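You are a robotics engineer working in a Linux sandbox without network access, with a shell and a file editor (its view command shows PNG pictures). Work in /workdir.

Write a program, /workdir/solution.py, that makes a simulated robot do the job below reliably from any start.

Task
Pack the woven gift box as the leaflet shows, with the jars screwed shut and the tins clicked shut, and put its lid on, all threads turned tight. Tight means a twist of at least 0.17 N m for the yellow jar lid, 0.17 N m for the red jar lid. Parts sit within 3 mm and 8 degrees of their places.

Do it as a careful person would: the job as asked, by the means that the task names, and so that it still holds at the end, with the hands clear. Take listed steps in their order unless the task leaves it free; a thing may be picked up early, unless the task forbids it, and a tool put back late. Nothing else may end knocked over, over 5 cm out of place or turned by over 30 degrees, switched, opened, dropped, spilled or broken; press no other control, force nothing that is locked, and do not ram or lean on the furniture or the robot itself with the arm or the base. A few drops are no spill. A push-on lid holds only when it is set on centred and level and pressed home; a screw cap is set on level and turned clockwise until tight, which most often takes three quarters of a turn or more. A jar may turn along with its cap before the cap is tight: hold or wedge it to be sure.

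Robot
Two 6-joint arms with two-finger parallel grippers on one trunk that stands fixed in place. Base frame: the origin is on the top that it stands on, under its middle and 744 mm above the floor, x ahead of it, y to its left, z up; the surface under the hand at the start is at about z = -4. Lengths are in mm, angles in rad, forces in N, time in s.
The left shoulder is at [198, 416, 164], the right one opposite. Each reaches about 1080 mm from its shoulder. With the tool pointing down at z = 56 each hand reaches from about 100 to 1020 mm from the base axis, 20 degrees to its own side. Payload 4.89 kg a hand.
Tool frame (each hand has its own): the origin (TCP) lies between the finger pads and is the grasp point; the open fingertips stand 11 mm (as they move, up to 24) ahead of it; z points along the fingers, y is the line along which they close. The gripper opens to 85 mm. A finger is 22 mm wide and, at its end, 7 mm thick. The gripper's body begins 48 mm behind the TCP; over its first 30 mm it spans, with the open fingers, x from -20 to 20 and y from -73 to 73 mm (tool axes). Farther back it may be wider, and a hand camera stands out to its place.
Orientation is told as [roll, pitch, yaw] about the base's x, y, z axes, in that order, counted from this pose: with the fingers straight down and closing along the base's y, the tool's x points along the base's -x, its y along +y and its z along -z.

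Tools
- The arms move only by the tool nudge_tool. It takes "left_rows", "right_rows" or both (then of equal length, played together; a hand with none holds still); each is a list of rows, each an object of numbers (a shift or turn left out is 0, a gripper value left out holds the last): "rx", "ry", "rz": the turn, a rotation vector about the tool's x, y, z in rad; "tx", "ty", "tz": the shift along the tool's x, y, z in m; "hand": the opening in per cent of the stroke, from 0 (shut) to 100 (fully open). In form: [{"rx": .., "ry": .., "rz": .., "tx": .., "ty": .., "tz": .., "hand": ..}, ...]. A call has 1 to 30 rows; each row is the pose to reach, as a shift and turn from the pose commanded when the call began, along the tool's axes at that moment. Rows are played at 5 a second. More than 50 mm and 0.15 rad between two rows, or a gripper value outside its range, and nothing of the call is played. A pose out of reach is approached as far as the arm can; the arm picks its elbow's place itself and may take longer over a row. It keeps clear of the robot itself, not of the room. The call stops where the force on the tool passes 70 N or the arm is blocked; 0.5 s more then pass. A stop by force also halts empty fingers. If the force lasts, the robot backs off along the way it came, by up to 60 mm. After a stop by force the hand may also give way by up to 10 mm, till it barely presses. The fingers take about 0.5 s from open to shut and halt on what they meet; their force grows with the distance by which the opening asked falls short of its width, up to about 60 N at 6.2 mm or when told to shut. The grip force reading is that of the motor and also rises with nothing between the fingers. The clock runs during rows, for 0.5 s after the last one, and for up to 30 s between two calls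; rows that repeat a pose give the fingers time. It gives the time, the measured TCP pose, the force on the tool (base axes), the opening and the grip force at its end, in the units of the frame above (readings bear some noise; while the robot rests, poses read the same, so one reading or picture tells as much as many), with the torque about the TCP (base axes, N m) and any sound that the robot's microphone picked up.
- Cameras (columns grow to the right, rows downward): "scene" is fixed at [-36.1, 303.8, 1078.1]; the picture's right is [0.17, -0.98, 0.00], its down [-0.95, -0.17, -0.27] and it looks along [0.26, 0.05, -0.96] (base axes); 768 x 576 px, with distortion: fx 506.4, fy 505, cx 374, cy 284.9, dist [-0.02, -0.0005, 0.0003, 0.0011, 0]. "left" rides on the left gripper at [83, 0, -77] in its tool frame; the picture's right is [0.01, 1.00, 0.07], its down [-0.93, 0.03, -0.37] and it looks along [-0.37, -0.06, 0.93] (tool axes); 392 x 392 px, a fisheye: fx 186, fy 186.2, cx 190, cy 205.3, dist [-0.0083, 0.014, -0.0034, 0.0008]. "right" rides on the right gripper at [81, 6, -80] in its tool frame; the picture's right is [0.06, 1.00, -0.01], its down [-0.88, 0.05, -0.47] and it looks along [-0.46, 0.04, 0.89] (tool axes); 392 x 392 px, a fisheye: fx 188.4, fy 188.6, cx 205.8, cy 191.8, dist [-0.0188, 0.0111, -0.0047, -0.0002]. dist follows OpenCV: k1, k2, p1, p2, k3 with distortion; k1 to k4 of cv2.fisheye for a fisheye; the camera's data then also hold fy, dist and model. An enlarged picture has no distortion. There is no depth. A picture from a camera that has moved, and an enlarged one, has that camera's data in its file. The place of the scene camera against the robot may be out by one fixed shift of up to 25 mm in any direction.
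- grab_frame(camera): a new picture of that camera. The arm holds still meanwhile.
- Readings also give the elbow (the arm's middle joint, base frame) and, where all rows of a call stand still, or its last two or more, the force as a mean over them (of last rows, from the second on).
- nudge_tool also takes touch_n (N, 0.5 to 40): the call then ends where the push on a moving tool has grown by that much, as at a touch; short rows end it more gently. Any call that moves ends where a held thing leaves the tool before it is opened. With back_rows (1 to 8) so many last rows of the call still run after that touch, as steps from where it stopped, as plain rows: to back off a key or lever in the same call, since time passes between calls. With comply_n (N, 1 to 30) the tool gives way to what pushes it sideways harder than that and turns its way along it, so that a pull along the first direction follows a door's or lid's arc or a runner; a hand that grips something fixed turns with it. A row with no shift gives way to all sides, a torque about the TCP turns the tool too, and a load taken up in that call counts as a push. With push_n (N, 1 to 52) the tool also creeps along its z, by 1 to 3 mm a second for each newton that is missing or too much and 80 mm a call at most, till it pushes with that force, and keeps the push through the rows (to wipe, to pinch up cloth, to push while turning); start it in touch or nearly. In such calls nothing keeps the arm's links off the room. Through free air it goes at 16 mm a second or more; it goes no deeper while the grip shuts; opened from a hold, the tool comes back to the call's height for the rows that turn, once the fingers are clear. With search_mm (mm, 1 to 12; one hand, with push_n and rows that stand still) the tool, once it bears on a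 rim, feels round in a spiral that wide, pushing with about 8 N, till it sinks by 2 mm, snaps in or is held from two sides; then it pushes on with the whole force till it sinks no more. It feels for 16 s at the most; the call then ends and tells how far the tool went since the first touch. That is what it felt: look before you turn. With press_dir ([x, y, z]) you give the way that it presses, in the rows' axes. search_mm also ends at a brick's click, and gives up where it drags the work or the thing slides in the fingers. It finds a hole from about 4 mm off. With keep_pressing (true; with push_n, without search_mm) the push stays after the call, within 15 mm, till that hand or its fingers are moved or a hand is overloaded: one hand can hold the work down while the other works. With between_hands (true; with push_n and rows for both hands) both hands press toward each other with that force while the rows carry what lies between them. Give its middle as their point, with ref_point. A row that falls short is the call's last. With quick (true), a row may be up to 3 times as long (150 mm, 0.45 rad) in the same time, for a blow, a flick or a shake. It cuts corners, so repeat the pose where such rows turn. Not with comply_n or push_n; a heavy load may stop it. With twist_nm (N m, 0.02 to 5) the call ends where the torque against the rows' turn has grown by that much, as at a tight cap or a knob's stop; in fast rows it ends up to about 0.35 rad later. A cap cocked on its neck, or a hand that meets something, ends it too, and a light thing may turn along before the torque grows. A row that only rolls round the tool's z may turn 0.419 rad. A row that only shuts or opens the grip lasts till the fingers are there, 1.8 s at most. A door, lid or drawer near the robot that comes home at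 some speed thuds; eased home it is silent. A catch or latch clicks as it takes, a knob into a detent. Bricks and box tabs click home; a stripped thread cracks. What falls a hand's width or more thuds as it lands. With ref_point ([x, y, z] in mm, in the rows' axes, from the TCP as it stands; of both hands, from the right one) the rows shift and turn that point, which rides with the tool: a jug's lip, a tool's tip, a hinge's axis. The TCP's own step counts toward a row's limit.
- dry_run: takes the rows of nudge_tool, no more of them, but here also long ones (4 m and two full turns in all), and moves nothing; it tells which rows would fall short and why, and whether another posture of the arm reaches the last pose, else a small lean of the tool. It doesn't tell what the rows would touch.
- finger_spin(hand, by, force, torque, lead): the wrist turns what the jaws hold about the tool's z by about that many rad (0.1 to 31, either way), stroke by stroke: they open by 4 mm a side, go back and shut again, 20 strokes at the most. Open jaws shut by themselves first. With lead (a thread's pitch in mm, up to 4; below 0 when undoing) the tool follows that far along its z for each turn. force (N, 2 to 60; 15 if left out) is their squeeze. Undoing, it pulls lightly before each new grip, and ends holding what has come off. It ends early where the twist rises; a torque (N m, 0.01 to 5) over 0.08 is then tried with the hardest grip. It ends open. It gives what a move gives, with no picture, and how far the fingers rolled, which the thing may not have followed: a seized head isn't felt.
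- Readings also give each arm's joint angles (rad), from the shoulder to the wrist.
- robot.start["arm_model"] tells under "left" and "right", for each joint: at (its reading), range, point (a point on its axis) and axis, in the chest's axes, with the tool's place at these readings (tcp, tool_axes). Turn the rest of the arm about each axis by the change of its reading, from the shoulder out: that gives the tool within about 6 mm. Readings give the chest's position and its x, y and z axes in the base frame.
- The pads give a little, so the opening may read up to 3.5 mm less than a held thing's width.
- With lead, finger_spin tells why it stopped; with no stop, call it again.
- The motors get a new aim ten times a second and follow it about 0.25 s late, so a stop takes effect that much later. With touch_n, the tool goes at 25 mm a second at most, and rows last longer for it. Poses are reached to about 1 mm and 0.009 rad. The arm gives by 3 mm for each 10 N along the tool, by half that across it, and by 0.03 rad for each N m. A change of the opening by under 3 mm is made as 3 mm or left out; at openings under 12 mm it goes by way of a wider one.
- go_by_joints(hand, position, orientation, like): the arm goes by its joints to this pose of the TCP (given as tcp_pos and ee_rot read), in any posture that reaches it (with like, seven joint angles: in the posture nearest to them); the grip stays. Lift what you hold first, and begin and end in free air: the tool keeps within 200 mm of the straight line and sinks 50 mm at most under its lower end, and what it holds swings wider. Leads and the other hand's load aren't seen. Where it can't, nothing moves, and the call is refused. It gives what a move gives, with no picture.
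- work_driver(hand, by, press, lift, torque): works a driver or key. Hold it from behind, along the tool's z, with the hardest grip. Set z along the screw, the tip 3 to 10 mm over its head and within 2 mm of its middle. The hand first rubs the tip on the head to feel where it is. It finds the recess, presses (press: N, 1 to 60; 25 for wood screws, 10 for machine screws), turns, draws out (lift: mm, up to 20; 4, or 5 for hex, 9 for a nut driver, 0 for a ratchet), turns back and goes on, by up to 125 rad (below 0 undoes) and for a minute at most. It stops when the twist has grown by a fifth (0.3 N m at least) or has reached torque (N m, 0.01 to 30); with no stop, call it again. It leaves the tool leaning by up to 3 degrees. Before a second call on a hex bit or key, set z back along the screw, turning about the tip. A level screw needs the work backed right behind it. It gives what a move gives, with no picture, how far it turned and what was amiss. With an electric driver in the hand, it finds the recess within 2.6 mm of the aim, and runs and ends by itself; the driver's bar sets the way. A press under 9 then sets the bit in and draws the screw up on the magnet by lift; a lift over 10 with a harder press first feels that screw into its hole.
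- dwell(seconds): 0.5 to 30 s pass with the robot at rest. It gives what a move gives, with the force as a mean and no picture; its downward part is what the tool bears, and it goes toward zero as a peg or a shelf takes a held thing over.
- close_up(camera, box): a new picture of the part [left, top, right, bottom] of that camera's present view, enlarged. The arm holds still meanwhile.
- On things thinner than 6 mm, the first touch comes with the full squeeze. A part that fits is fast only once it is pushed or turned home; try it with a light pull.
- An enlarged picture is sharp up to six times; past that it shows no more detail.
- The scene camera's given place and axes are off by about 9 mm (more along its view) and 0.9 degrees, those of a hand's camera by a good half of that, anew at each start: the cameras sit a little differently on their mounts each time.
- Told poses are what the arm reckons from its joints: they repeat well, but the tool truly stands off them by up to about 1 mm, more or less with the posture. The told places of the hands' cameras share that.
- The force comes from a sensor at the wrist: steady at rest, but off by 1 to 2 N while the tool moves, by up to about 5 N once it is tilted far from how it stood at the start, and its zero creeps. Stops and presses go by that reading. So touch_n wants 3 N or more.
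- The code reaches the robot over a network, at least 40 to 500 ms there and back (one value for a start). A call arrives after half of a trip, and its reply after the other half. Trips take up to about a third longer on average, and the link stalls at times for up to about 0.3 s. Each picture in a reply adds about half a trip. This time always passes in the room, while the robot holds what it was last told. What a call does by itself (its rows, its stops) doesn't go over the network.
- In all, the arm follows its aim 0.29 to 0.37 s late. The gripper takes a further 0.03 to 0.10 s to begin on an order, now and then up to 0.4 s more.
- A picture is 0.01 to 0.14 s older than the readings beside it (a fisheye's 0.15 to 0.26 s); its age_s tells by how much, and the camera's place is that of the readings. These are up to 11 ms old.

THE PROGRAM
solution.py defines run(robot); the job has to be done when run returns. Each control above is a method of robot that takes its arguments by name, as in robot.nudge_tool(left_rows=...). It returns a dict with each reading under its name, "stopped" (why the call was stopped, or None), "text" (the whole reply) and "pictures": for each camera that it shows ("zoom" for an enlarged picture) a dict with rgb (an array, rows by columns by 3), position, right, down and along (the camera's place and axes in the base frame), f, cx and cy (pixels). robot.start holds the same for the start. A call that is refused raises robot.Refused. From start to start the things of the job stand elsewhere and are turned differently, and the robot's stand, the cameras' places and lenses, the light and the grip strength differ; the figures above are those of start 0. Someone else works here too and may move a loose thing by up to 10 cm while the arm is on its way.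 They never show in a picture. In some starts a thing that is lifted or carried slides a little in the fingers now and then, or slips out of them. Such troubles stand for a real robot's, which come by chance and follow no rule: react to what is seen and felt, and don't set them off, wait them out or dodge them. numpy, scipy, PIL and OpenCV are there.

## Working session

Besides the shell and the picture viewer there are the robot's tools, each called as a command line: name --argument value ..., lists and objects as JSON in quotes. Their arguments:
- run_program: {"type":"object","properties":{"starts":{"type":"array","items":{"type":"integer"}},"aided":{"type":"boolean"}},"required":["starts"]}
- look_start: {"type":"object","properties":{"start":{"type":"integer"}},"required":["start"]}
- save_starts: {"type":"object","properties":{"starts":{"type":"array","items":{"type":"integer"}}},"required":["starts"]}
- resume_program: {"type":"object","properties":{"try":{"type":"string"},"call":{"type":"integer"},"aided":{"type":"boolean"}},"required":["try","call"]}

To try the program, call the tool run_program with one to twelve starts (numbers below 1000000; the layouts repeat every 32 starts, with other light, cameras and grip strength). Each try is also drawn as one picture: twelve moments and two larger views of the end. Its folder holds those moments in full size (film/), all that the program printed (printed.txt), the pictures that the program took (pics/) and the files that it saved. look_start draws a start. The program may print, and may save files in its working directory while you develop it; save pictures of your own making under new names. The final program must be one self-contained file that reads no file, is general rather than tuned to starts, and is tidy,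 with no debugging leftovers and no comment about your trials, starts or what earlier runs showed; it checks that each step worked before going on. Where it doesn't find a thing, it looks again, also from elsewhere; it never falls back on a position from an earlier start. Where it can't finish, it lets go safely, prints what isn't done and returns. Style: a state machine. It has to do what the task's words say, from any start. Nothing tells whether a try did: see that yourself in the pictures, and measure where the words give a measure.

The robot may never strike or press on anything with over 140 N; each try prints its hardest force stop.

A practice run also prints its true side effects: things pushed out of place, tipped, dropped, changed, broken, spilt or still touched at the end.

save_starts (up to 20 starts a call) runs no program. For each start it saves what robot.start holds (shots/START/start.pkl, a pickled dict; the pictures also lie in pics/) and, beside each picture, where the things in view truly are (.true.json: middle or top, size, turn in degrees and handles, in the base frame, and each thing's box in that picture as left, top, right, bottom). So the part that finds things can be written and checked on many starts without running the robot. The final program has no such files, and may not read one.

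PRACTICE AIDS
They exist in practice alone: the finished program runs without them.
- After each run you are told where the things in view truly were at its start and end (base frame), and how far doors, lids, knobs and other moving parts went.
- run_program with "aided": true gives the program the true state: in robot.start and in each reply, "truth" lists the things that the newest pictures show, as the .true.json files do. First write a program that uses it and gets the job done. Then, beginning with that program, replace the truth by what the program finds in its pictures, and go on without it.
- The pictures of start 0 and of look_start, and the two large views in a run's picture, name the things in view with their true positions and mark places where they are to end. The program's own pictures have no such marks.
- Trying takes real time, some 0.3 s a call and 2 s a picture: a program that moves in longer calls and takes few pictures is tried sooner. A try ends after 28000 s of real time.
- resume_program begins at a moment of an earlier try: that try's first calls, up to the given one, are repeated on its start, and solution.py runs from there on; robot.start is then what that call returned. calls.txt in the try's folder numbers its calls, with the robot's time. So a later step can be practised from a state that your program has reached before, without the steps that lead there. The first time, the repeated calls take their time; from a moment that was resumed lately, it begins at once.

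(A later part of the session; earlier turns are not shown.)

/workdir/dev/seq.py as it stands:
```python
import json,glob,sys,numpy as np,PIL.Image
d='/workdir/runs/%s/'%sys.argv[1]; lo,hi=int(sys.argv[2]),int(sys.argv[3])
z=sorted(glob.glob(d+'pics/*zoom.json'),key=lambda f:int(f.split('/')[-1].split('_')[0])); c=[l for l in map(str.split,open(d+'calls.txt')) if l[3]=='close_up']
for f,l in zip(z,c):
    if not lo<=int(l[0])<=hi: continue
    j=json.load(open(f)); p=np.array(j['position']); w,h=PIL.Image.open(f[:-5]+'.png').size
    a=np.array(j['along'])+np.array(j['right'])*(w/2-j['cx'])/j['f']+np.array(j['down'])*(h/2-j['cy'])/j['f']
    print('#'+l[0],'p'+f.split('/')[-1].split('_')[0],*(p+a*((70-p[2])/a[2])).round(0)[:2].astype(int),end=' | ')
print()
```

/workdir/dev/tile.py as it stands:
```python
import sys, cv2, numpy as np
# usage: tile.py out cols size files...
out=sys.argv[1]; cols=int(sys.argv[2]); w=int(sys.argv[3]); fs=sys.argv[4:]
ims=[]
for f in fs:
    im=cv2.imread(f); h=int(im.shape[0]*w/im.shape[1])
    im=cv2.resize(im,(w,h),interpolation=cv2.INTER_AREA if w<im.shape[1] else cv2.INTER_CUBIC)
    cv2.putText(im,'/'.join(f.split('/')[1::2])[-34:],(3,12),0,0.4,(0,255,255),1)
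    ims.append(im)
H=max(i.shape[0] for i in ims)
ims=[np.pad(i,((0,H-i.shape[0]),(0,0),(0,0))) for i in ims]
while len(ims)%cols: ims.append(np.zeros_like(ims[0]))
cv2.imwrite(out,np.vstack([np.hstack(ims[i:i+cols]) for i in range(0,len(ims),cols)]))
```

run_program --starts '[379,367,353,370,371,372,352,358,362,365,369,381]' --aided false

```text
start 379: the program ran to its end; ended at 1434 s after 706 calls; force stops 0; side effects: none; picture: runs/048_start379/film.png
truly, at the start (base frame, mm): woven gift box middle [176.0, 92.0, 26.0], turned -173.0 degrees; woven lid middle [425.0, -169.0, 45.0], turned -94.0 degrees; long divider middle [477.0, 130.0, 27.0], turned 82.0 degrees; short divider middle [405.0, 140.0, 27.0], turned 82.0 degrees; short divider middle [441.0, 135.0, 27.0], turned 82.0 degrees; yellow turmeric jar middle [346.0, 389.0, 38.0], turned 154.0 degrees; red ginger jar middle [119.0, -115.0, 38.0], turned -148.0 degrees; green fingerroot tin middle [447.0, 508.0, 38.0], turned 0.0 degrees; blue galangal tin middle [214.0, 309.0, 38.0], turned 85.0 degrees; white tea carton middle [251.0, -179.0, 40.0], turned 36.0 degrees; purple tea carton middle [321.0, 173.0, 40.0], turned -100.0 degrees; yellow jar lid middle [355.0, 308.0, 8.0], turned -96.0 degrees; red jar lid middle [299.0, 516.0, 8.0], turned 74.0 degrees; green tin lid middle [158.0, 493.0, 8.0], turned 26.0 degrees; blue tin lid middle [111.0, 272.0, 8.0], turned 141.0 degrees; leaflet middle [611.0, 122.0, 122.0], turned -89.0 degrees
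truly, at the end (base frame, mm): woven lid middle [175.0, 92.0, 81.0], turned 6.0 degrees; green tin lid middle [240.0, 69.0, 78.0], turned 138.0 degrees; leaflet middle [611.0, 122.0, 122.0], turned -89.0 degrees
GRASP: the left arm did not get to [214. 308.  89.]: the rows fell short
CARRY: the left arm does not reach [110. 116. 130.]
GRASP: the fingers do not hold the green lid
GRASP: the green lid is not where it was last seen
The box is packed and its lid is on.

start 367: the program ran to its end; ended at 1346 s after 648 calls; force stops 0; side effects: none; picture: runs/048_start367/film.png
truly, at the start (base frame, mm): woven gift box middle [308.0, 78.0, 22.0], turned -87.0 degrees; woven lid middle [371.0, -157.0, 38.0], turned -87.0 degrees; long divider middle [480.0, 78.0, 23.0], turned 98.0 degrees; short divider middle [414.0, 69.0, 23.0], turned 98.0 degrees; short divider middle [447.0, 73.0, 23.0], turned 98.0 degrees; yellow turmeric jar middle [132.0, -34.0, 32.0], turned 81.0 degrees; red ginger jar middle [143.0, 181.0, 32.0], turned -160.0 degrees; green fingerroot tin middle [59.0, -155.0, 32.0], turned -139.0 degrees; blue galangal tin middle [103.0, 226.0, 32.0], turned -72.0 degrees; white tea carton middle [326.0, 390.0, 34.0], turned -132.0 degrees; purple tea carton middle [395.0, 344.0, 34.0], turned -171.0 degrees; yellow jar lid middle [358.0, 276.0, 4.0], turned 73.0 degrees; red jar lid middle [494.0, 423.0, 4.0], turned -41.0 degrees; green tin lid middle [384.0, 441.0, 4.0], turned -83.0 degrees; blue tin lid middle [246.0, 278.0, 4.0], turned 53.0 degrees; leaflet middle [621.0, 110.0, 135.0], turned -88.0 degrees
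truly, at the end (base frame, mm): woven gift box middle [307.0, 78.0, 22.0], turned -87.0 degrees; woven lid middle [307.0, 78.0, 72.0], turned -87.0 degrees; long divider middle [307.0, 78.0, 23.0], turned 93.0 degrees; short divider middle [306.0, 106.0, 23.0], turned -178.0 degrees; short divider middle [308.0, 51.0, 23.0], turned -178.0 degrees; yellow turmeric jar middle [276.0, 132.0, 37.0], turned 108.0 degrees; red ginger jar middle [280.0, 22.0, 37.0], turned 134.0 degrees; green fingerroot tin middle [332.0, 136.0, 37.0], turned -168.0 degrees; blue galangal tin middle [337.0, 24.0, 37.0], turned -174.0 degrees; white tea carton middle [279.0, 78.0, 39.0], turned -177.0 degrees; purple tea carton middle [335.0, 80.0, 39.0], turned -177.0 degrees; yellow jar lid middle [276.0, 132.0, 68.0], turned -143.0 degrees; red jar lid middle [280.0, 22.0, 68.0], turned 84.0 degrees; green tin lid middle [332.0, 136.0, 68.0], turned -142.0 degrees; blue tin lid middle [337.0, 24.0, 68.0], turned 44.0 degrees; hopper middle [455.0, -479.0, 18.0], turned -131.0 degrees
GRASP: the blue tin is not where it was last seen
CARRY: the yellow lid does not sit right in the fingers
The box is packed and its lid is on.

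start 353: the program ran to its end; ended at 1398 s after 636 calls; force stops 0; side effects: none; picture: runs/048_start353/film.png
truly, at the start (base frame, mm): woven gift box middle [288.0, 92.0, 20.0], turned -90.0 degrees; woven lid middle [379.0, -220.0, 36.0], turned -88.0 degrees; long divider middle [481.0, 78.0, 21.0], turned 85.0 degrees; short divider middle [417.0, 84.0, 21.0], turned 85.0 degrees; short divider middle [449.0, 81.0, 21.0], turned 85.0 degrees; yellow turmeric jar middle [413.0, 318.0, 30.0], turned 138.0 degrees; red ginger jar middle [321.0, 435.0, 30.0], turned 138.0 degrees; green fingerroot tin middle [234.0, 415.0, 30.0], turned -148.0 degrees; blue galangal tin middle [373.0, -55.0, 30.0], turned -145.0 degrees; white tea carton middle [211.0, 245.0, 31.0], turned -87.0 degrees; purple tea carton middle [123.0, -10.0, 31.0], turned 63.0 degrees; yellow jar lid middle [160.0, 166.0, 3.0], turned -64.0 degrees; red jar lid middle [466.0, 376.0, 3.0], turned -145.0 degrees; green tin lid middle [412.0, 245.0, 3.0], turned 170.0 degrees; blue tin lid middle [444.0, 449.0, 3.0], turned -25.0 degrees; leaflet middle [621.0, 60.0, 121.0], turned -90.0 degrees
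truly, at the end (base frame, mm): woven gift box middle [289.0, 91.0, 20.0], turned -91.0 degrees; woven lid middle [290.0, 90.0, 68.0], turned -91.0 degrees; long divider middle [289.0, 91.0, 21.0], turned 89.0 degrees; short divider middle [289.0, 64.0, 21.0], turned -1.0 degrees; short divider middle [290.0, 118.0, 21.0], turned 179.0 degrees; yellow turmeric jar middle [265.0, 145.0, 35.0], turned -163.0 degrees; red ginger jar middle [261.0, 37.0, 35.0], turned 39.0 degrees; green fingerroot tin middle [318.0, 144.0, 35.0], turned -120.0 degrees; blue galangal tin middle [315.0, 35.0, 35.0], turned 124.0 degrees; white tea carton middle [263.0, 91.0, 36.0], turned -92.0 degrees; purple tea carton middle [317.0, 90.0, 36.0], turned 179.0 degrees; yellow jar lid middle [265.0, 145.0, 65.0], turned 105.0 degrees; red jar lid middle [261.0, 37.0, 65.0], turned 46.0 degrees; green tin lid middle [318.0, 144.0, 65.0], turned -71.0 degrees; hopper middle [444.0, -519.0, 18.0], turned -120.0 degrees; brass collar middle [457.0, -383.0, 6.0], turned -95.0 degrees
The box is packed and its lid is on.

start 370: the program ran to its end; ended at 1330 s after 656 calls; force stops 0; side effects: none; picture: runs/048_start370/film.png
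truly, at the start (base frame, mm): woven gift box middle [288.0, 37.0, 17.0], turned 98.0 degrees; woven lid middle [378.0, -291.0, 35.0], turned -97.0 degrees; long divider middle [480.0, -18.0, 18.0], turned 89.0 degrees; short divider middle [410.0, -17.0, 18.0], turned 89.0 degrees; short divider middle [445.0, -17.0, 18.0], turned 89.0 degrees; yellow turmeric jar middle [339.0, -127.0, 29.0], turned -105.0 degrees; red ginger jar middle [330.0, 385.0, 29.0], turned 126.0 degrees; green fingerroot tin middle [142.0, 139.0, 29.0], turned -129.0 degrees; blue galangal tin middle [220.0, -111.0, 29.0], turned 144.0 degrees; white tea carton middle [177.0, -212.0, 30.0], turned 47.0 degrees; purple tea carton middle [378.0, 307.0, 30.0], turned -25.0 degrees; yellow jar lid middle [481.0, 144.0, -1.0], turned 173.0 degrees; red jar lid middle [449.0, 264.0, -1.0], turned 116.0 degrees; green tin lid middle [398.0, 425.0, -1.0], turned 65.0 degrees; blue tin lid middle [102.0, 235.0, -1.0], turned -97.0 degrees; leaflet middle [626.0, 9.0, 125.0], turned -94.0 degrees
truly, at the end (base frame, mm): woven gift box middle [288.0, 36.0, 17.0], turned 98.0 degrees; woven lid middle [288.0, 36.0, 70.0], turned -82.0 degrees; long divider middle [288.0, 37.0, 18.0], turned 98.0 degrees; short divider middle [284.0, 66.0, 18.0], turned 8.0 degrees; short divider middle [293.0, 8.0, 18.0], turned 8.0 degrees; yellow turmeric jar middle [250.0, 90.0, 34.0], turned -116.0 degrees; red ginger jar middle [268.0, -27.0, 34.0], turned 114.0 degrees; green fingerroot tin middle [310.0, 99.0, 34.0], turned -106.0 degrees; blue galangal tin middle [325.0, -17.0, 34.0], turned 90.0 degrees; white tea carton middle [259.0, 33.0, 35.0], turned 8.0 degrees; purple tea carton middle [317.0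, 40.0, 35.0], turned -82.0 degrees; yellow jar lid middle [250.0, 90.0, 67.0], turned 105.0 degrees; red jar lid middle [268.0, -27.0, 67.0], turned -9.0 degrees; hopper middle [462.0, -506.0, 11.0], turned -108.0 degrees; brass collar middle [383.0, -440.0, 1.0], turned -83.0 degrees; cone burr middle [306.0, -454.0, 9.0], turned -74.0 degrees
truly, parts that move: yellow key slides from 0 (shut) to 2 (open) mm: -0 at the start, -0 to -0 on the way, -0 at the end
CARRY: it slipped out of the fingers
GRASP: the green tin is not where it was last seen
The box is packed and its lid is on.

start 371: the program ran to its end; ended at 1803 s after 776 calls; force stops 0; side effects: none; picture: runs/048_start371/film.png
truly, at the start (base frame, mm): woven gift box middle [212.0, -38.0, 22.0], turned 84.0 degrees; woven lid middle [432.0, -258.0, 39.0], turned 70.0 degrees; long divider middle [407.0, -24.0, 23.0], turned 119.0 degrees; short divider middle [347.0, -57.0, 23.0], turned 119.0 degrees; short divider middle [377.0, -40.0, 23.0], turned 119.0 degrees; yellow turmeric jar middle [460.0, 220.0, 33.0], turned -136.0 degrees; red ginger jar middle [346.0, 222.0, 33.0], turned 78.0 degrees; green fingerroot tin middle [303.0, 448.0, 33.0], turned -167.0 degrees; blue galangal tin middle [360.0, 133.0, 33.0], turned 74.0 degrees; purple tea carton middle [469.0, -26.0, 34.0], turned -130.0 degrees; white tea carton middle [148.0, -179.0, 34.0], turned -158.0 degrees; yellow jar lid middle [354.0, 359.0, 4.0], turned -53.0 degrees; red jar lid middle [243.0, 336.0, 4.0], turned 151.0 degrees; green tin lid middle [463.0, 324.0, 4.0], turned -84.0 degrees; blue tin lid middle [530.0, 357.0, 4.0], turned 17.0 degrees; leaflet middle [645.0, 33.0, 120.0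], turned -94.0 degrees
truly, at the end (base frame, mm): woven gift box middle [212.0, -37.0, 22.0], turned 85.0 degrees; woven lid middle [432.0, -258.0, 39.0], turned 70.0 degrees; long divider middle [212.0, -37.0, 23.0], turned 85.0 degrees; short divider middle [327.0, -103.0, -2.0], turned 122.0 degrees; short divider middle [215.0, -8.0, 23.0], turned 175.0 degrees; yellow turmeric jar middle [460.0, 220.0, 33.0], turned -136.0 degrees; red ginger jar middle [346.0, 222.0, 33.0], turned 78.0 degrees; green fingerroot tin middle [303.0, 448.0, 33.0], turned -167.0 degrees; blue galangal tin middle [360.0, 133.0, 33.0], turned 74.0 degrees; purple tea carton middle [469.0, -26.0, 34.0], turned -130.0 degrees; white tea carton middle [148.0, -179.0, 34.0], turned -158.0 degrees; yellow jar lid middle [354.0, 359.0, 4.0], turned -53.0 degrees; red jar lid middle [243.0, 336.0, 4.0], turned 151.0 degrees; green tin lid middle [463.0, 324.0, 4.0], turned -84.0 degrees; blue tin lid middle [530.0, 357.0, 4.0], turned 17.0 degrees; brass collar middle [452.0, -412.0, 7.0], turned -144.0 degrees
CARRY: it slipped out of the fingers
GRASP: the first short divider is not where it was last seen
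CHOOSE: the second short divider cannot be taken where it seems to be
SEARCH: the second short divider is not where it was last seen
SEARCH: the second short divider is not where it was last seen
CHOOSE: the second short divider cannot be taken where it seems to be
SEARCH: the second short divider is not where it was last seen
SEARCH: the second short divider is not where it was last seen
SEARCH: the second short divider is not where it was last seen
SEARCH: the second short divider is not where it was last seen
SEARCH: the second short divider is not where it was last seen
SEARCH: the second short divider is not where it was last seen
SEARCH: the second short divider is not where it was last seen
SEARCH: the second short divider is not where it was last seen
SEARCH: the second short divider is not where it was last seen
SEARCH: the second short divider is not where it was last seen
SEARCH: the second short divider is not where it was last seen
Not done: second short divider, yellow jar, red jar, green tin, blue tin, yellow lid, red lid, green lid, blue lid, purple carton, white carton, woven lid.

start 372: the program ran to its end; ended at 1118 s after 611 calls; force stops 0; side effects: none; picture: runs/048_start372/film.png
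truly, at the start (base frame, mm): woven gift box middle [246.0, 39.0, 14.0], turned 108.0 degrees; woven lid middle [423.0, -298.0, 31.0], turned 168.0 degrees; long divider middle [446.0, -79.0, 15.0], turned 67.0 degrees; short divider middle [386.0, -54.0, 15.0], turned 67.0 degrees; short divider middle [416.0, -67.0, 15.0], turned 67.0 degrees; yellow turmeric jar middle [154.0, -117.0, 25.0], turned -144.0 degrees; red ginger jar middle [254.0, 222.0, 25.0], turned 50.0 degrees; green fingerroot tin middle [485.0, 348.0, 25.0], turned -72.0 degrees; blue galangal tin middle [450.0, 240.0, 25.0], turned -20.0 degrees; white tea carton middle [360.0, 364.0, 26.0], turned -144.0 degrees; purple tea carton middle [308.0, -107.0, 26.0], turned -96.0 degrees; yellow jar lid middle [590.0, 275.0, -2.0], turned 1.0 degrees; red jar lid middle [442.0, 136.0, -2.0], turned -124.0 degrees; green tin lid middle [147.0, 271.0, -2.0], turned -67.0 degrees; blue tin lid middle [304.0, 412.0, -2.0], turned -68.0 degrees; leaflet middle [633.0, 20.0, 125.0], turned -95.0 degrees
truly, at the end (base frame, mm): woven gift box middle [244.0, 39.0, 14.0], turned 108.0 degrees; woven lid middle [245.0, 39.0, 63.0], turned -73.0 degrees; long divider middle [244.0, 39.0, 15.0], turned 108.0 degrees; short divider middle [253.0, 13.0, 15.0], turned 18.0 degrees; short divider middle [236.0, 65.0, 15.0], turned 17.0 degrees; yellow turmeric jar middle [203.0, 81.0, 30.0], turned -122.0 degrees; red ginger jar middle [234.0, -20.0, 30.0], turned 41.0 degrees; green fingerroot tin middle [254.0, 100.0, 30.0], turned -54.0 degrees; blue galangal tin middle [287.0, -4.0, 30.0], turned -17.0 degrees; white tea carton middle [219.0, 31.0, 31.0], turned -162.0 degrees; purple tea carton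 middle [270.0, 47.0, 31.0], turned -72.0 degrees; yellow jar lid middle [203.0, 81.0, 60.0], turned -77.0 degrees; red jar lid middle [234.0, -20.0, 60.0], turned -140.0 degrees; green tin lid middle [254.0, 100.0, 60.0], turned 9.0 degrees; blue tin lid middle [287.0, -4.0, 60.0], turned 8.0 degrees; brass collar middle [428.0, -442.0, 0.0], turned -149.0 degrees
The box is packed and its lid is on.

start 352: the program ran to its end; ended at 1432 s after 617 calls; force stops 0; side effects: none; picture: runs/048_start352/film.png
truly, at the start (base frame, mm): woven gift box middle [352.0, 468.0, 22.0], turned -94.0 degrees; woven lid middle [409.0, 223.0, 40.0], turned -113.0 degrees; long divider middle [532.0, 500.0, 23.0], turned 97.0 degrees; short divider middle [446.0, 476.0, 18.0], turned 94.0 degrees; short divider middle [497.0, 496.0, 23.0], turned 97.0 degrees; yellow turmeric jar middle [551.0, 818.0, 33.0], turned -80.0 degrees; red ginger jar middle [205.0, 407.0, 33.0], turned -174.0 degrees; green fingerroot tin middle [157.0, 753.0, 33.0], turned 148.0 degrees; blue galangal tin middle [149.0, 588.0, 33.0], turned 19.0 degrees; purple tea carton middle [100.0, 210.0, 35.0], turned 96.0 degrees; white tea carton middle [238.0, 136.0, 35.0], turned 104.0 degrees; yellow jar lid middle [434.0, 870.0, 4.0], turned -114.0 degrees; red jar lid middle [233.0, 615.0, 4.0], turned 148.0 degrees; green tin lid middle [474.0, 683.0, 4.0], turned -93.0 degrees; blue tin lid middle [400.0, 703.0, 4.0], turned 153.0 degrees; pan carrier middle [450.0, 1074.0, 2.0], turned -53.0 degrees
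truly, at the end (base frame, mm): woven gift box middle [353.0, 469.0, 22.0], turned -95.0 degrees; woven lid middle [353.0, 469.0, 75.0], turned -95.0 degrees; long divider middle [353.0, 469.0, 23.0], turned 85.0 degrees; short divider middle [351.0, 439.0, 23.0], turned 175.0 degrees; short divider middle [356.0, 498.0, 23.0], turned 175.0 degrees; yellow turmeric jar middle [329.0, 530.0, 39.0], turned -95.0 degrees; red ginger jar middle [319.0, 414.0, 39.0], turned -53.0 degrees; green fingerroot tin middle [388.0, 526.0, 39.0], turned 173.0 degrees; blue galangal tin middle [379.0, 408.0, 39.0], turned 150.0 degrees; yellow jar lid middle [329.0, 530.0, 72.0], turned -4.0 degrees; red jar lid middle [319.0, 414.0, 72.0], turned -5.0 degrees; green tin lid middle [388.0, 526.0, 71.0], turned -98.0 degrees; blue tin lid middle [379.0, 408.0, 71.0], turned -137.0 degrees; leaflet middle [669.0, 488.0, 134.0], turned -94.0 degrees; leaflet middle [604.0, -293.0, 134.0], turned -94.0 degrees; slotted holder middle [497.0, 496.0, 6.0], turned -83.0 degrees
GRASP: the left arm did not get to [148. 588.  83.]: the rows fell short
The box is packed and its lid is on.

start 358: the program ran to its end; ended at 1148 s after 587 calls; force stops 0; side effects: none; picture: runs/048_start358/film.png
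truly, at the start (base frame, mm): woven gift box middle [340.0, 31.0, 25.0], turned -88.0 degrees; woven lid middle [269.0, -240.0, 42.0], turned -59.0 degrees; long divider middle [514.0, 39.0, 26.0], turned 86.0 degrees; short divider middle [445.0, 44.0, 26.0], turned 86.0 degrees; short divider middle [479.0, 42.0, 26.0], turned 86.0 degrees; yellow turmeric jar middle [194.0, -40.0, 36.0], turned 171.0 degrees; red ginger jar middle [501.0, 215.0, 36.0], turned -155.0 degrees; green fingerroot tin middle [177.0, 39.0, 36.0], turned 120.0 degrees; blue galangal tin middle [343.0, 167.0, 36.0], turned 171.0 degrees; purple tea carton middle [224.0, 299.0, 37.0], turned -93.0 degrees; white tea carton middle [525.0, -268.0, 37.0], turned 58.0 degrees; yellow jar lid middle [464.0, 171.0, 7.0], turned 107.0 degrees; red jar lid middle [425.0, 359.0, 7.0], turned 140.0 degrees; green tin lid middle [168.0, 162.0, 7.0], turned 114.0 degrees; blue tin lid middle [355.0, 277.0, 7.0], turned -86.0 degrees; leaflet middle [645.0, 49.0, 135.0], turned -95.0 degrees
truly, at the end (base frame, mm): woven gift box middle [340.0, 33.0, 25.0], turned -88.0 degrees; woven lid middle [340.0, 33.0, 76.0], turned -88.0 degrees; long divider middle [340.0, 33.0, 26.0], turned 92.0 degrees; short divider middle [340.0, 4.0, 26.0], turned 2.0 degrees; short divider middle [339.0, 62.0, 26.0], turned -178.0 degrees; yellow turmeric jar middle [309.0, 88.0, 41.0], turned -163.0 degrees; red ginger jar middle [313.0, -27.0, 41.0], turned -157.0 degrees; green fingerroot tin middle [368.0, 92.0, 41.0], turned 137.0 degrees; blue galangal tin middle [370.0, -23.0, 41.0], turned -97.0 degrees; purple tea carton middle [311.0, 31.0, 43.0], turned -88.0 degrees; white tea carton middle [368.0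, 34.0, 43.0], turned 2.0 degrees; yellow jar lid middle [309.0, 88.0, 73.0], turned 103.0 degrees; red jar lid middle [313.0, -27.0, 73.0], turned 20.0 degrees; green tin lid middle [368.0, 92.0, 73.0], turned 56.0 degrees; blue tin lid middle [370.0, -23.0, 73.0], turned 6.0 degrees; brass collar middle [398.0, -387.0, 9.0], turned -48.0 degrees
The box is packed and its lid is on.

start 362: the program ran to its end; ended at 1149 s after 586 calls; force stops 0; side effects: none; picture: runs/048_start362/film.png
truly, at the start (base frame, mm): woven gift box middle [290.0, 59.0, 22.0], turned 32.0 degrees; woven lid middle [471.0, -242.0, 39.0], turned 101.0 degrees; long divider middle [500.0, 84.0, 23.0], turned 95.0 degrees; short divider middle [432.0, 78.0, 23.0], turned 95.0 degrees; short divider middle [466.0, 81.0, 23.0], turned 95.0 degrees; yellow turmeric jar middle [191.0, 467.0, 33.0], turned 144.0 degrees; red ginger jar middle [210.0, -225.0, 33.0], turned 77.0 degrees; green fingerroot tin middle [284.0, 354.0, 33.0], turned 56.0 degrees; blue galangal tin middle [268.0, 257.0, 33.0], turned 4.0 degrees; white tea carton middle [370.0, 220.0, 34.0], turned -154.0 degrees; purple tea carton middle [289.0, -124.0, 34.0], turned 159.0 degrees; yellow jar lid middle [455.0, 381.0, 4.0], turned -177.0 degrees; red jar lid middle [471.0, 268.0, 4.0], turned -153.0 degrees; green tin lid middle [378.0, 296.0, 4.0], turned 89.0 degrees; blue tin lid middle [114.0, 159.0, 4.0], turned 106.0 degrees; leaflet middle [634.0, 97.0, 129.0], turned -89.0 degrees
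truly, at the end (base frame, mm): woven gift box middle [289.0, 60.0, 22.0], turned 32.0 degrees; woven lid middle [289.0, 60.0, 73.0], turned -148.0 degrees; long divider middle [289.0, 61.0, 23.0], turned -148.0 degrees; short divider middle [265.0, 46.0, 23.0], turned 122.0 degrees; short divider middle [314.0, 75.0, 23.0], turned 122.0 degrees; yellow turmeric jar middle [322.0, 115.0, 38.0], turned 72.0 degrees; red ginger jar middle [224.0, 54.0, 38.0], turned 119.0 degrees; green fingerroot tin middle [354.0, 67.0, 38.0], turned -32.0 degrees; blue galangal tin middle [256.0, 6.0, 38.0], turned -69.0 degrees; white tea carton middle [274.0, 84.0, 39.0], turned -58.0 degrees; purple tea carton middle [305.0, 36.0, 39.0], turned 122.0 degrees; yellow jar lid middle [322.0, 115.0, 70.0], turned 61.0 degrees; red jar lid middle [224.0, 54.0, 70.0], turned -123.0 degrees; green tin lid middle [354.0, 67.0, 70.0], turned 106.0 degrees; blue tin lid middle [256.0, 6.0, 70.0], turned 63.0 degrees; hopper middle [496.0, -468.0, 17.0], turned -118.0 degrees
The box is packed and its lid is on.

start 365: the program ran to its end; ended at 1459 s after 695 calls; force stops 0; side effects: none; picture: runs/048_start365/film.png
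truly, at the start (base frame, mm): woven gift box middle [219.0, 133.0, 23.0], turned 0.0 degrees; woven lid middle [423.0, -128.0, 41.0], turned -88.0 degrees; long divider middle [456.0, 105.0, 24.0], turned 97.0 degrees; short divider middle [386.0, 97.0, 24.0], turned 97.0 degrees; short divider middle [421.0, 101.0, 24.0], turned 97.0 degrees; yellow turmeric jar middle [400.0, 286.0, 35.0], turned 132.0 degrees; red ginger jar middle [90.0, -43.0, 35.0], turned 78.0 degrees; green fingerroot tin middle [386.0, 351.0, 35.0], turned -107.0 degrees; blue galangal tin middle [301.0, 290.0, 35.0], turned -107.0 degrees; purple tea carton middle [192.0, -101.0, 36.0], turned -92.0 degrees; white tea carton middle [431.0, 477.0, 36.0], turned -153.0 degrees; yellow jar lid middle [259.0, 365.0, 5.0], turned -167.0 degrees; red jar lid middle [89.0, 300.0, 5.0], turned 102.0 degrees; green tin lid middle [221.0, 270.0, 5.0], turned 90.0 degrees; blue tin lid middle [209.0, 538.0, 5.0], turned 124.0 degrees; pan carrier middle [313.0, 759.0, 4.0], turned -41.0 degrees
truly, at the end (base frame, mm): woven gift box middle [221.0, 133.0, 23.0], turned -1.0 degrees; woven lid middle [222.0, 133.0, 76.0], turned -1.0 degrees; long divider middle [221.0, 133.0, 24.0], turned 179.0 degrees; short divider middle [192.0, 133.0, 24.0], turned 89.0 degrees; short divider middle [251.0, 133.0, 24.0], turned 89.0 degrees; yellow turmeric jar middle [164.0, 104.0, 40.0], turned -157.0 degrees; red ginger jar middle [280.0, 103.0, 40.0], turned 30.0 degrees; green fingerroot tin middle [163.0, 164.0, 40.0], turned 148.0 degrees; blue galangal tin middle [281.0, 162.0, 40.0], turned 148.0 degrees; purple tea carton middle [222.0, 104.0, 41.0], turned 0.0 degrees; white tea carton middle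 [222.0, 162.0, 41.0], turned -91.0 degrees; yellow jar lid middle [164.0, 104.0, 73.0], turned 159.0 degrees; red jar lid middle [280.0, 103.0, 73.0], turned 172.0 degrees; green tin lid middle [163.0, 164.0, 73.0], turned 75.0 degrees; blue tin lid middle [281.0, 162.0, 73.0], turned 18.0 degrees; leaflet middle [626.0, -593.0, 126.0], turned -88.0 degrees
truly, parts that move: yellow key slides from 0 (shut) to 2 (open) mm: -0 at the start, -0 to -0 on the way, -0 at the end
GRASP: the yellow lid is not where it was last seen
CARRY: it slipped out of the fingers
GRASP: the woven lid is not where it was last seen
The box is packed and its lid is on.

start 369: the program ran to its end; ended at 1552 s after 799 calls; force stops 0; side effects: none; picture: runs/048_start369/film.png
truly, at the start (base frame, mm): woven gift box middle [256.0, 48.0, 20.0], turned -78.0 degrees; woven lid middle [442.0, -137.0, 37.0], turned 103.0 degrees; long divider middle [486.0, 240.0, 21.0], turned 98.0 degrees; short divider middle [418.0, 230.0, 21.0], turned -81.0 degrees; short divider middle [452.0, 235.0, 21.0], turned -81.0 degrees; yellow turmeric jar middle [186.0, 369.0, 31.0], turned -49.0 degrees; red ginger jar middle [236.0, -314.0, 31.0], turned -6.0 degrees; green fingerroot tin middle [246.0, 201.0, 31.0], turned -30.0 degrees; blue galangal tin middle [344.0, 352.0, 31.0], turned -106.0 degrees; white tea carton middle [440.0, 446.0, 32.0], turned 26.0 degrees; purple tea carton middle [315.0, -144.0, 32.0], turned 90.0 degrees; yellow jar lid middle [309.0, 275.0, 2.0], turned 25.0 degrees; red jar lid middle [308.0, 432.0, 2.0], turned 6.0 degrees; green tin lid middle [170.0, 472.0, 2.0], turned -86.0 degrees; blue tin lid middle [119.0, 223.0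, 2.0], turned 168.0 degrees; leaflet middle [628.0, 134.0, 125.0], turned -85.0 degrees
truly, at the end (base frame, mm): woven gift box middle [246.0, 50.0, 20.0], turned -79.0 degrees; woven lid middle [246.0, 50.0, 71.0], turned 101.0 degrees; long divider middle [246.0, 50.0, 21.0], turned 101.0 degrees; short divider middle [251.0, 22.0, 21.0], turned -170.0 degrees; short divider middle [240.0, 78.0, 21.0], turned 10.0 degrees; yellow turmeric jar middle [207.0, 102.0, 36.0], turned -29.0 degrees; green fingerroot tin middle [263.0, 112.0, 36.0], turned -19.0 degrees; blue galangal tin middle [285.0, -1.0, 36.0], turned -20.0 degrees; purple tea carton middle [274.0, 55.0, 37.0], turned 101.0 degrees; yellow jar lid middle [207.0, 102.0, 68.0], turned 22.0 degrees; red jar lid middle [228.0, -12.0, 68.0], turned -100.0 degrees; blue tin lid middle [285.0, -1.0, 68.0], turned 115.0 degrees; hopper middle [514.0, -471.0, 16.0], turned -100.0 degrees; brass collar middle [499.0, -354.0, 4.0], turned -52.0 degrees; cone burr middle [425.0, -320.0, 14.0], turned -69.0 degrees; leaflet middle [671.0, -619.0, 125.0], turned -86.0 degrees
SLOT_IN: the first short divider stopped 3 mm short of its place
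SLOT_IN: the first short divider stopped 25 mm short of its place
SLOT_IN: the first short divider stopped 27 mm short of its place
CARRY: it slipped out of the fingers
SLOT_IN: the second short divider stopped 3 mm short of its place
SLOT_IN: the second short divider stopped 4 mm short of its place
SLOT_IN: the second short divider stopped 3 mm short of its place
GRASP: the fingers do not hold the second short divider
GRASP: the fingers do not hold the second short divider
SLOT_IN: the divider did not touch the box's rim
The box is packed and its lid is on.

start 381: the program ran to its end; ended at 1268 s after 645 calls; force stops 0; side effects: none; picture: runs/048_start381/film.png
truly, at the start (base frame, mm): woven gift box middle [259.0, 68.0, 16.0], turned -89.0 degrees; woven lid middle [371.0, -151.0, 33.0], turned -92.0 degrees; long divider middle [440.0, 69.0, 17.0], turned 92.0 degrees; short divider middle [371.0, 67.0, 17.0], turned 92.0 degrees; short divider middle [405.0, 68.0, 17.0], turned 92.0 degrees; yellow turmeric jar middle [136.0, -192.0, 27.0], turned -16.0 degrees; red ginger jar middle [292.0, 247.0, 27.0], turned -91.0 degrees; green fingerroot tin middle [165.0, 228.0, 27.0], turned 68.0 degrees; blue galangal tin middle [273.0, 394.0, 27.0], turned -44.0 degrees; white tea carton middle [239.0, -92.0, 29.0], turned 47.0 degrees; purple tea carton middle [121.0, 5.0, 29.0], turned -173.0 degrees; yellow jar lid middle [458.0, 355.0, -2.0], turned 144.0 degrees; red jar lid middle [364.0, 165.0, -2.0], turned -172.0 degrees; green tin lid middle [127.0, 124.0, -2.0], turned -23.0 degrees; blue tin lid middle [-41.0, 315.0, -2.0], turned -177.0 degrees; leaflet middle [567.0, 69.0, 126.0], turned -87.0 degrees
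truly, at the end (base frame, mm): woven gift box middle [258.0, 66.0, 16.0], turned -90.0 degrees; woven lid middle [259.0, 65.0, 68.0], turned -89.0 degrees; long divider middle [258.0, 66.0, 17.0], turned 90.0 degrees; short divider middle [258.0, 95.0, 17.0], turned 180.0 degrees; short divider middle [258.0, 36.0, 17.0], turned -180.0 degrees; yellow turmeric jar middle [231.0, 123.0, 32.0], turned -22.0 degrees; red ginger jar middle [230.0, 7.0, 32.0], turned -113.0 degrees; green fingerroot tin middle [287.0, 124.0, 32.0], turned 83.0 degrees; blue galangal tin middle [287.0, 8.0, 32.0], turned 16.0 degrees; white tea carton middle [230.0, 65.0, 34.0], turned 90.0 degrees; purple tea carton middle [287.0, 66.0, 34.0], turned 90.0 degrees; yellow jar lid middle [231.0, 123.0, 65.0], turned -28.0 degrees; red jar lid middle [230.0, 7.0, 65.0], turned -125.0 degrees; green tin lid middle [287.0, 124.0, 64.0], turned -22.0 degrees; hopper middle [432.0, -526.0, 10.0], turned -101.0 degrees; cone burr middle [349.0, -426.0, 8.0], turned -94.0 degrees
PUT_ASIDE: it slipped out of the fingers
GRASP: the blue lid is not where it was last seen
GRASP: the blue lid is the other way up
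The box is packed and its lid is on.
```

```bash
cd /workdir; ls runs/048_start371 runs/048_start371/film; python3 dev/seq.py 048_start369 60 330; cat dev/end035.py | head -50
```

```text
runs/048_start371:
calls.txt
film
film.png
pics
printed.txt
solution.py

runs/048_start371/film:
00_0s.png
01_66s.png
02_116s.png
03_195s.png
04_277s.png
05_440s.png
06_614s.png
07_896s.png
08_1049s.png
09_1299s.png
10_1525s.png
11_1803s.png
#60 p076 261 -29 | #63 p079 273 -12 | #66 p083 287 38 | #69 p086 301 48 | #72 p090 645 80 | #75 p093 419 144 | #77 p096 506 242 | #79 p098 507 242 | #83 p104 488 273 | #85 p106 486 292 | #91 p113 315 111 | #93 p115 252 85 | #107 p131 266 90 | #108 p132 251 81 | #110 p135 251 86 | #111 p136 254 81 | #114 p139 455 256 | #116 p141 454 268 | #122 p148 227 59 | #124 p150 230 49 | #141 p170 227 60 | #143 p172 230 49 | #154 p184 226 60 | #156 p186 228 48 | #172 p204 455 258 | #174 p206 454 265 | #183 p216 456 257 | #185 p218 454 268 | #191 p225 226 60 | #193 p227 228 49 | #207 p242 225 57 | #208 p243 229 70 | #210 p245 227 47 | #211 p246 226 80 | #214 p249 421 253 | #216 p252 419 264 | #222 p258 225 59 | #224 p260 227 49 | #241 p279 224 61 | #243 p281 226 49 | #260 p299 222 59 | #262 p301 224 49 | #284 p325 420 254 | #286 p327 420 261 | #295 p337 416 206 | #297 p339 418 191 | #307 p349 291 43 | #310 p352 315 57 | #313 p356 266 96 | #316 p359 261 68 | #319 p362 218 106 | #322 p365 178 76 | #325 p368 204 51 | #328 p371 234 32 | 
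import numpy as np
# box(x,y,z,yaw), lid, long, short1, short2, yellow, red, green, blue (x,y,lid z), cartons
D={
307:dict(box=(211,-38,22,84),lid=(211,-38,73,84),long=(211,-38,23,84),s=[(208,-66,23,174),(214,-9,23,174)],y=(189,21,70),r=(176,-92,70),b=(235,-98,None),purple=(183,-35,39,-96),white=(239,-40,39,-96)),
308:dict(box=(246,37,14,108),lid=(247,38,63,108),long=(246,38,15,108),s=[(254,11,15,18),(238,64,15,18)],y=(203,81,60),r=(237,-21,60),g=(257,97,60),b=(290,-6,60),white=(221,29,31,18),purple=(272,46,31,108)),
309:dict(box=(271,18,18,-90),lid=(271,18,73,-90),long=(271,18,19,90),s=[(271,-12,19,180),(271,48,19,180)],y=(241,80,70),r=(239,-42,70),g=(301,79,69),b=(302,-43,69),white=(240,19,37,-90),purple=(301,19,37,90)),
310:dict(box=(298,137,14,-78),lid=(298,136,62,-78),long=(298,137,15,101),s=[(293,163,15,-169),(303,111,15,12)],y=(262,183,59),r=(282,79,59),g=(313,194,None),b=(335,91,59),white=(273,131,30,102),purple=(325,142,30,-168)),
313:dict(box=(214,18,24,126),lid=(214,18,74,-54),long=(214,18,25,-54),s=[(230,-5,25,-144),(198,41,25,-144)],y=(158,47,71),r=(225,-44,71),g=(203,79,None),b=(270,-11,71),purple=(192,1,41,126),white=(236,35,41,-54)),
314:dict(box=(362,114,16,85),lid=(362,114,66,84),long=(361,114,17,85),s=[(359,87,17,175),(364,142,17,-5)],y=(339,172,63),r=(327,62,None),g=(395,168,63),b=(385,56,63),purple=(334,117,33,-95),white=(390,111,33,-5)),
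316:dict(box=(349,35,23,-98),lid=(349,34,71,-98),long=(349,35,24,82),s=[(346,8,24,-8),(353,61,24,172)],y=(331,92,68),r=(316,-15,68),g=(383,84,68),b=(367,-20,68),purple=(323,39,39,172),white=(375,31,39,-98)),
318:dict(box=(312,82,21,-85),lid=(313,81,75,-86),long=(312,81,22,94),s=[(315,51,22,-175),(311,112,22,-176)],y=(277,140,72),r=(286,18,72),g=(339,145,72),b=(347,22,72),purple=(343,83,40,5)),
294:dict(box=(340,32,25,-89),lid=(339,32,76,-88),long=(339,32,26,91),s=[(341,3,26,1),(339,60,26,-179)],y=(309,88,73),r=(312,-27,73),g=(367,91,73),b=(370,-25,73),purple=(310,31,43,-89),white=(369,33,43,1)),
291:dict(box=(300,50,23,-81),lid=(300,50,72,99),long=(300,51,24,99),s=[(295,78,24,9),(304,24,24,-171)],y=(263,101,69),r=(280,-10,69),g=(318,110,69),b=(335,2,69),white=(273,46,40,-81),purple=(326,55,40,-171)),
288:dict(box=(352,471,22,-95),lid=(352,472,75,-95),long=(351,471,23,85),s=[(349,442,23,175),(354,500,23,175)],y=(328,532,72),r=(317,414,72),g=(386,528,71),b=(376,410,71)),
319:dict(box=(263,30,20,-87),lid=(265,30,69,93),long=(263,30,21,93),s=[(265,3,21,-177),(262,57,21,-177)],y=(234,82,66),r=(240,-26,66),g=(290,87,66),b=(294,-24,66),white=(236,29,37,3),purple=(291,32,37,3))}
import sys; sys.path.insert(0,'/workdir'); import solution as S
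for st,d in D.items():
    b=d['box']; a=np.radians(b[3]); R=np.array([[np.cos(a),-np.sin(a)],[np.sin(a),np.cos(a)]])
    loc=lambda p:(np.array(p[:2],float)-b[:2])@R
    parts={k:v for k,v in d.items() if k not in('box','s')}; parts['s1'],parts['s2']=d['s']
    nom={}
    for k,v in parts.items():
        l=loc(v)
        if k in('lid','long'): nom[k]=np.zeros(2)
        elif k[0]=='s': nom[k]=np.array([np.sign(l[0])*S.CELL[0]/2,0])
        else: nom[k]=S.CELL[:2]*np.where(abs(l)>12,np.sign(l),0)
    sc=sum(nom[k]@loc(v) for k,v in parts.items())/sum(n@n for n in nom.values())
    err={k:np.linalg.norm(loc(v)-sc*nom[k]) for k,v in parts.items()}
    yaw=max(abs((v[3]-b[3]+45)%90-45) for v in parts.values() if len(v)>3)
    print(st,'scale %.3f'%sc,'worst %.1f'%max(err.values()),max(err,key=err.get),'yaw',yaw,'lid h/s %.1f'%((d['lid'][2]-b[2])/sc),'caps h/s',[None if k not in d or d[k][2] is None else round((d[k][2]-b[2])/sc,1) for k in 'yrgb'])
```

View /workdir/runs/048_start371/film.png

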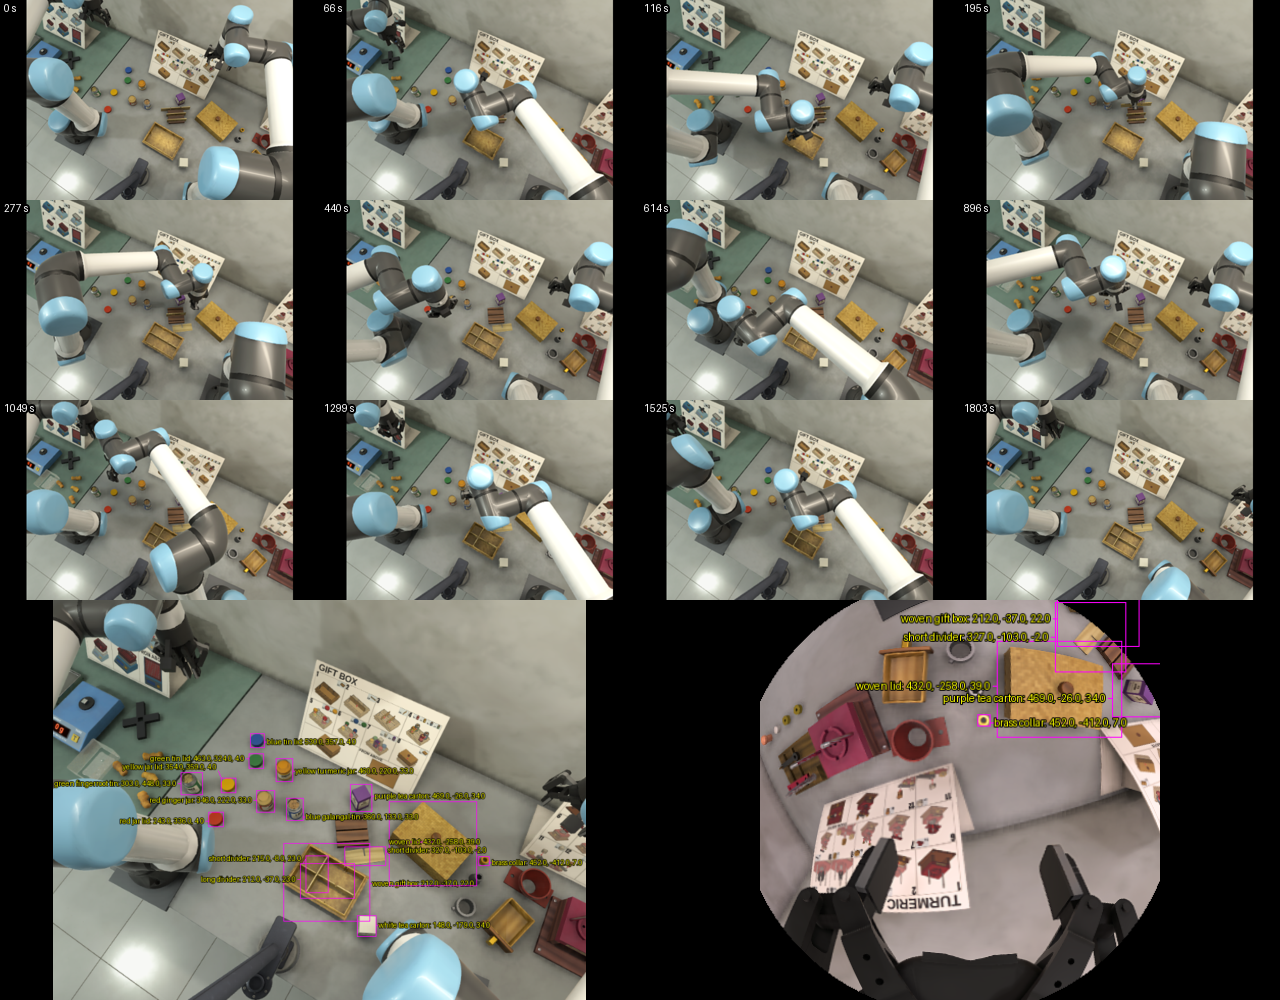

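```bash
cd /workdir && d=runs/048_start369/pics; python3 dev/tile.py /tmp/t.png 4 330 $d/139_zoom.png $d/141_zoom.png $d/148_zoom.png $d/170_zoom.png $d/184_zoom.png $d/206_zoom.png $d/225_zoom.png $d/245_zoom.png $d/258_zoom.png $d/279_zoom.png $d/325_zoom.png $d/327_zoom.png; sed -n 116,175p runs/048_start369/calls.txt | awk '{printf "%s:%s%s ",$1,$2,substr($4,1,1)}'; python3 dev/seq.py 048_start369 330 440
```

```text
116:236.1c 117:237.8n 118:240.1n 119:241.7n 120:243.8n 121:248.3n 122:248.4c 123:250.8n 124:250.9c 125:253.3n 126:254.7n 127:258.8n 128:260.6n 129:262.3n 130:264.8n 131:265.9n 132:269.7n 133:271.9n 134:273.6n 135:275.9n 136:278.3n 137:280.4n 138:282.4n 139:283.5n 140:286.0n 141:286.1c 142:288.4n 143:288.6c 144:291.0n 145:292.4n 146:296.7n 147:298.4n 148:300.6n 149:303.1n 150:304.3n 151:306.6n 152:308.4n 153:310.9n 154:311.0c 155:313.3n 156:313.5c 157:315.9n 158:317.2n 159:321.4n 160:323.2n 161:325.5n 162:328.1n 163:329.2n 164:331.3n 165:333.0n 166:338.1n 167:341.0n 168:342.5n 169:344.9n 170:346.6n 171:348.8n 172:348.9c 173:351.2n 174:351.4c 175:353.2n #331 p374 237 6 | #334 p377 429 242 | #336 p380 427 243 | #342 p386 270 29 | #344 p388 268 36 | #351 p395 265 26 | #353 p397 262 35 | #367 p412 263 27 | #368 p413 259 20 | #370 p415 260 36 | #371 p416 262 9 | #374 p420 182 375 | #376 p422 183 380 | #388 p434 378 50 | #390 p436 388 55 | #396 p443 268 27 | #398 p445 265 34 | #405 p452 305 5 | #406 p453 214 95 | #408 p455 263 30 | #409 p456 217 92 | #412 p459 239 -332 | #414 p462 253 -333 | #421 p469 274 40 | #423 p471 271 49 | #431 p479 271 39 | #432 p480 246 -9 | #434 p482 269 52 | #435 p483 246 -12 | #439 p488 265 202 | 
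```

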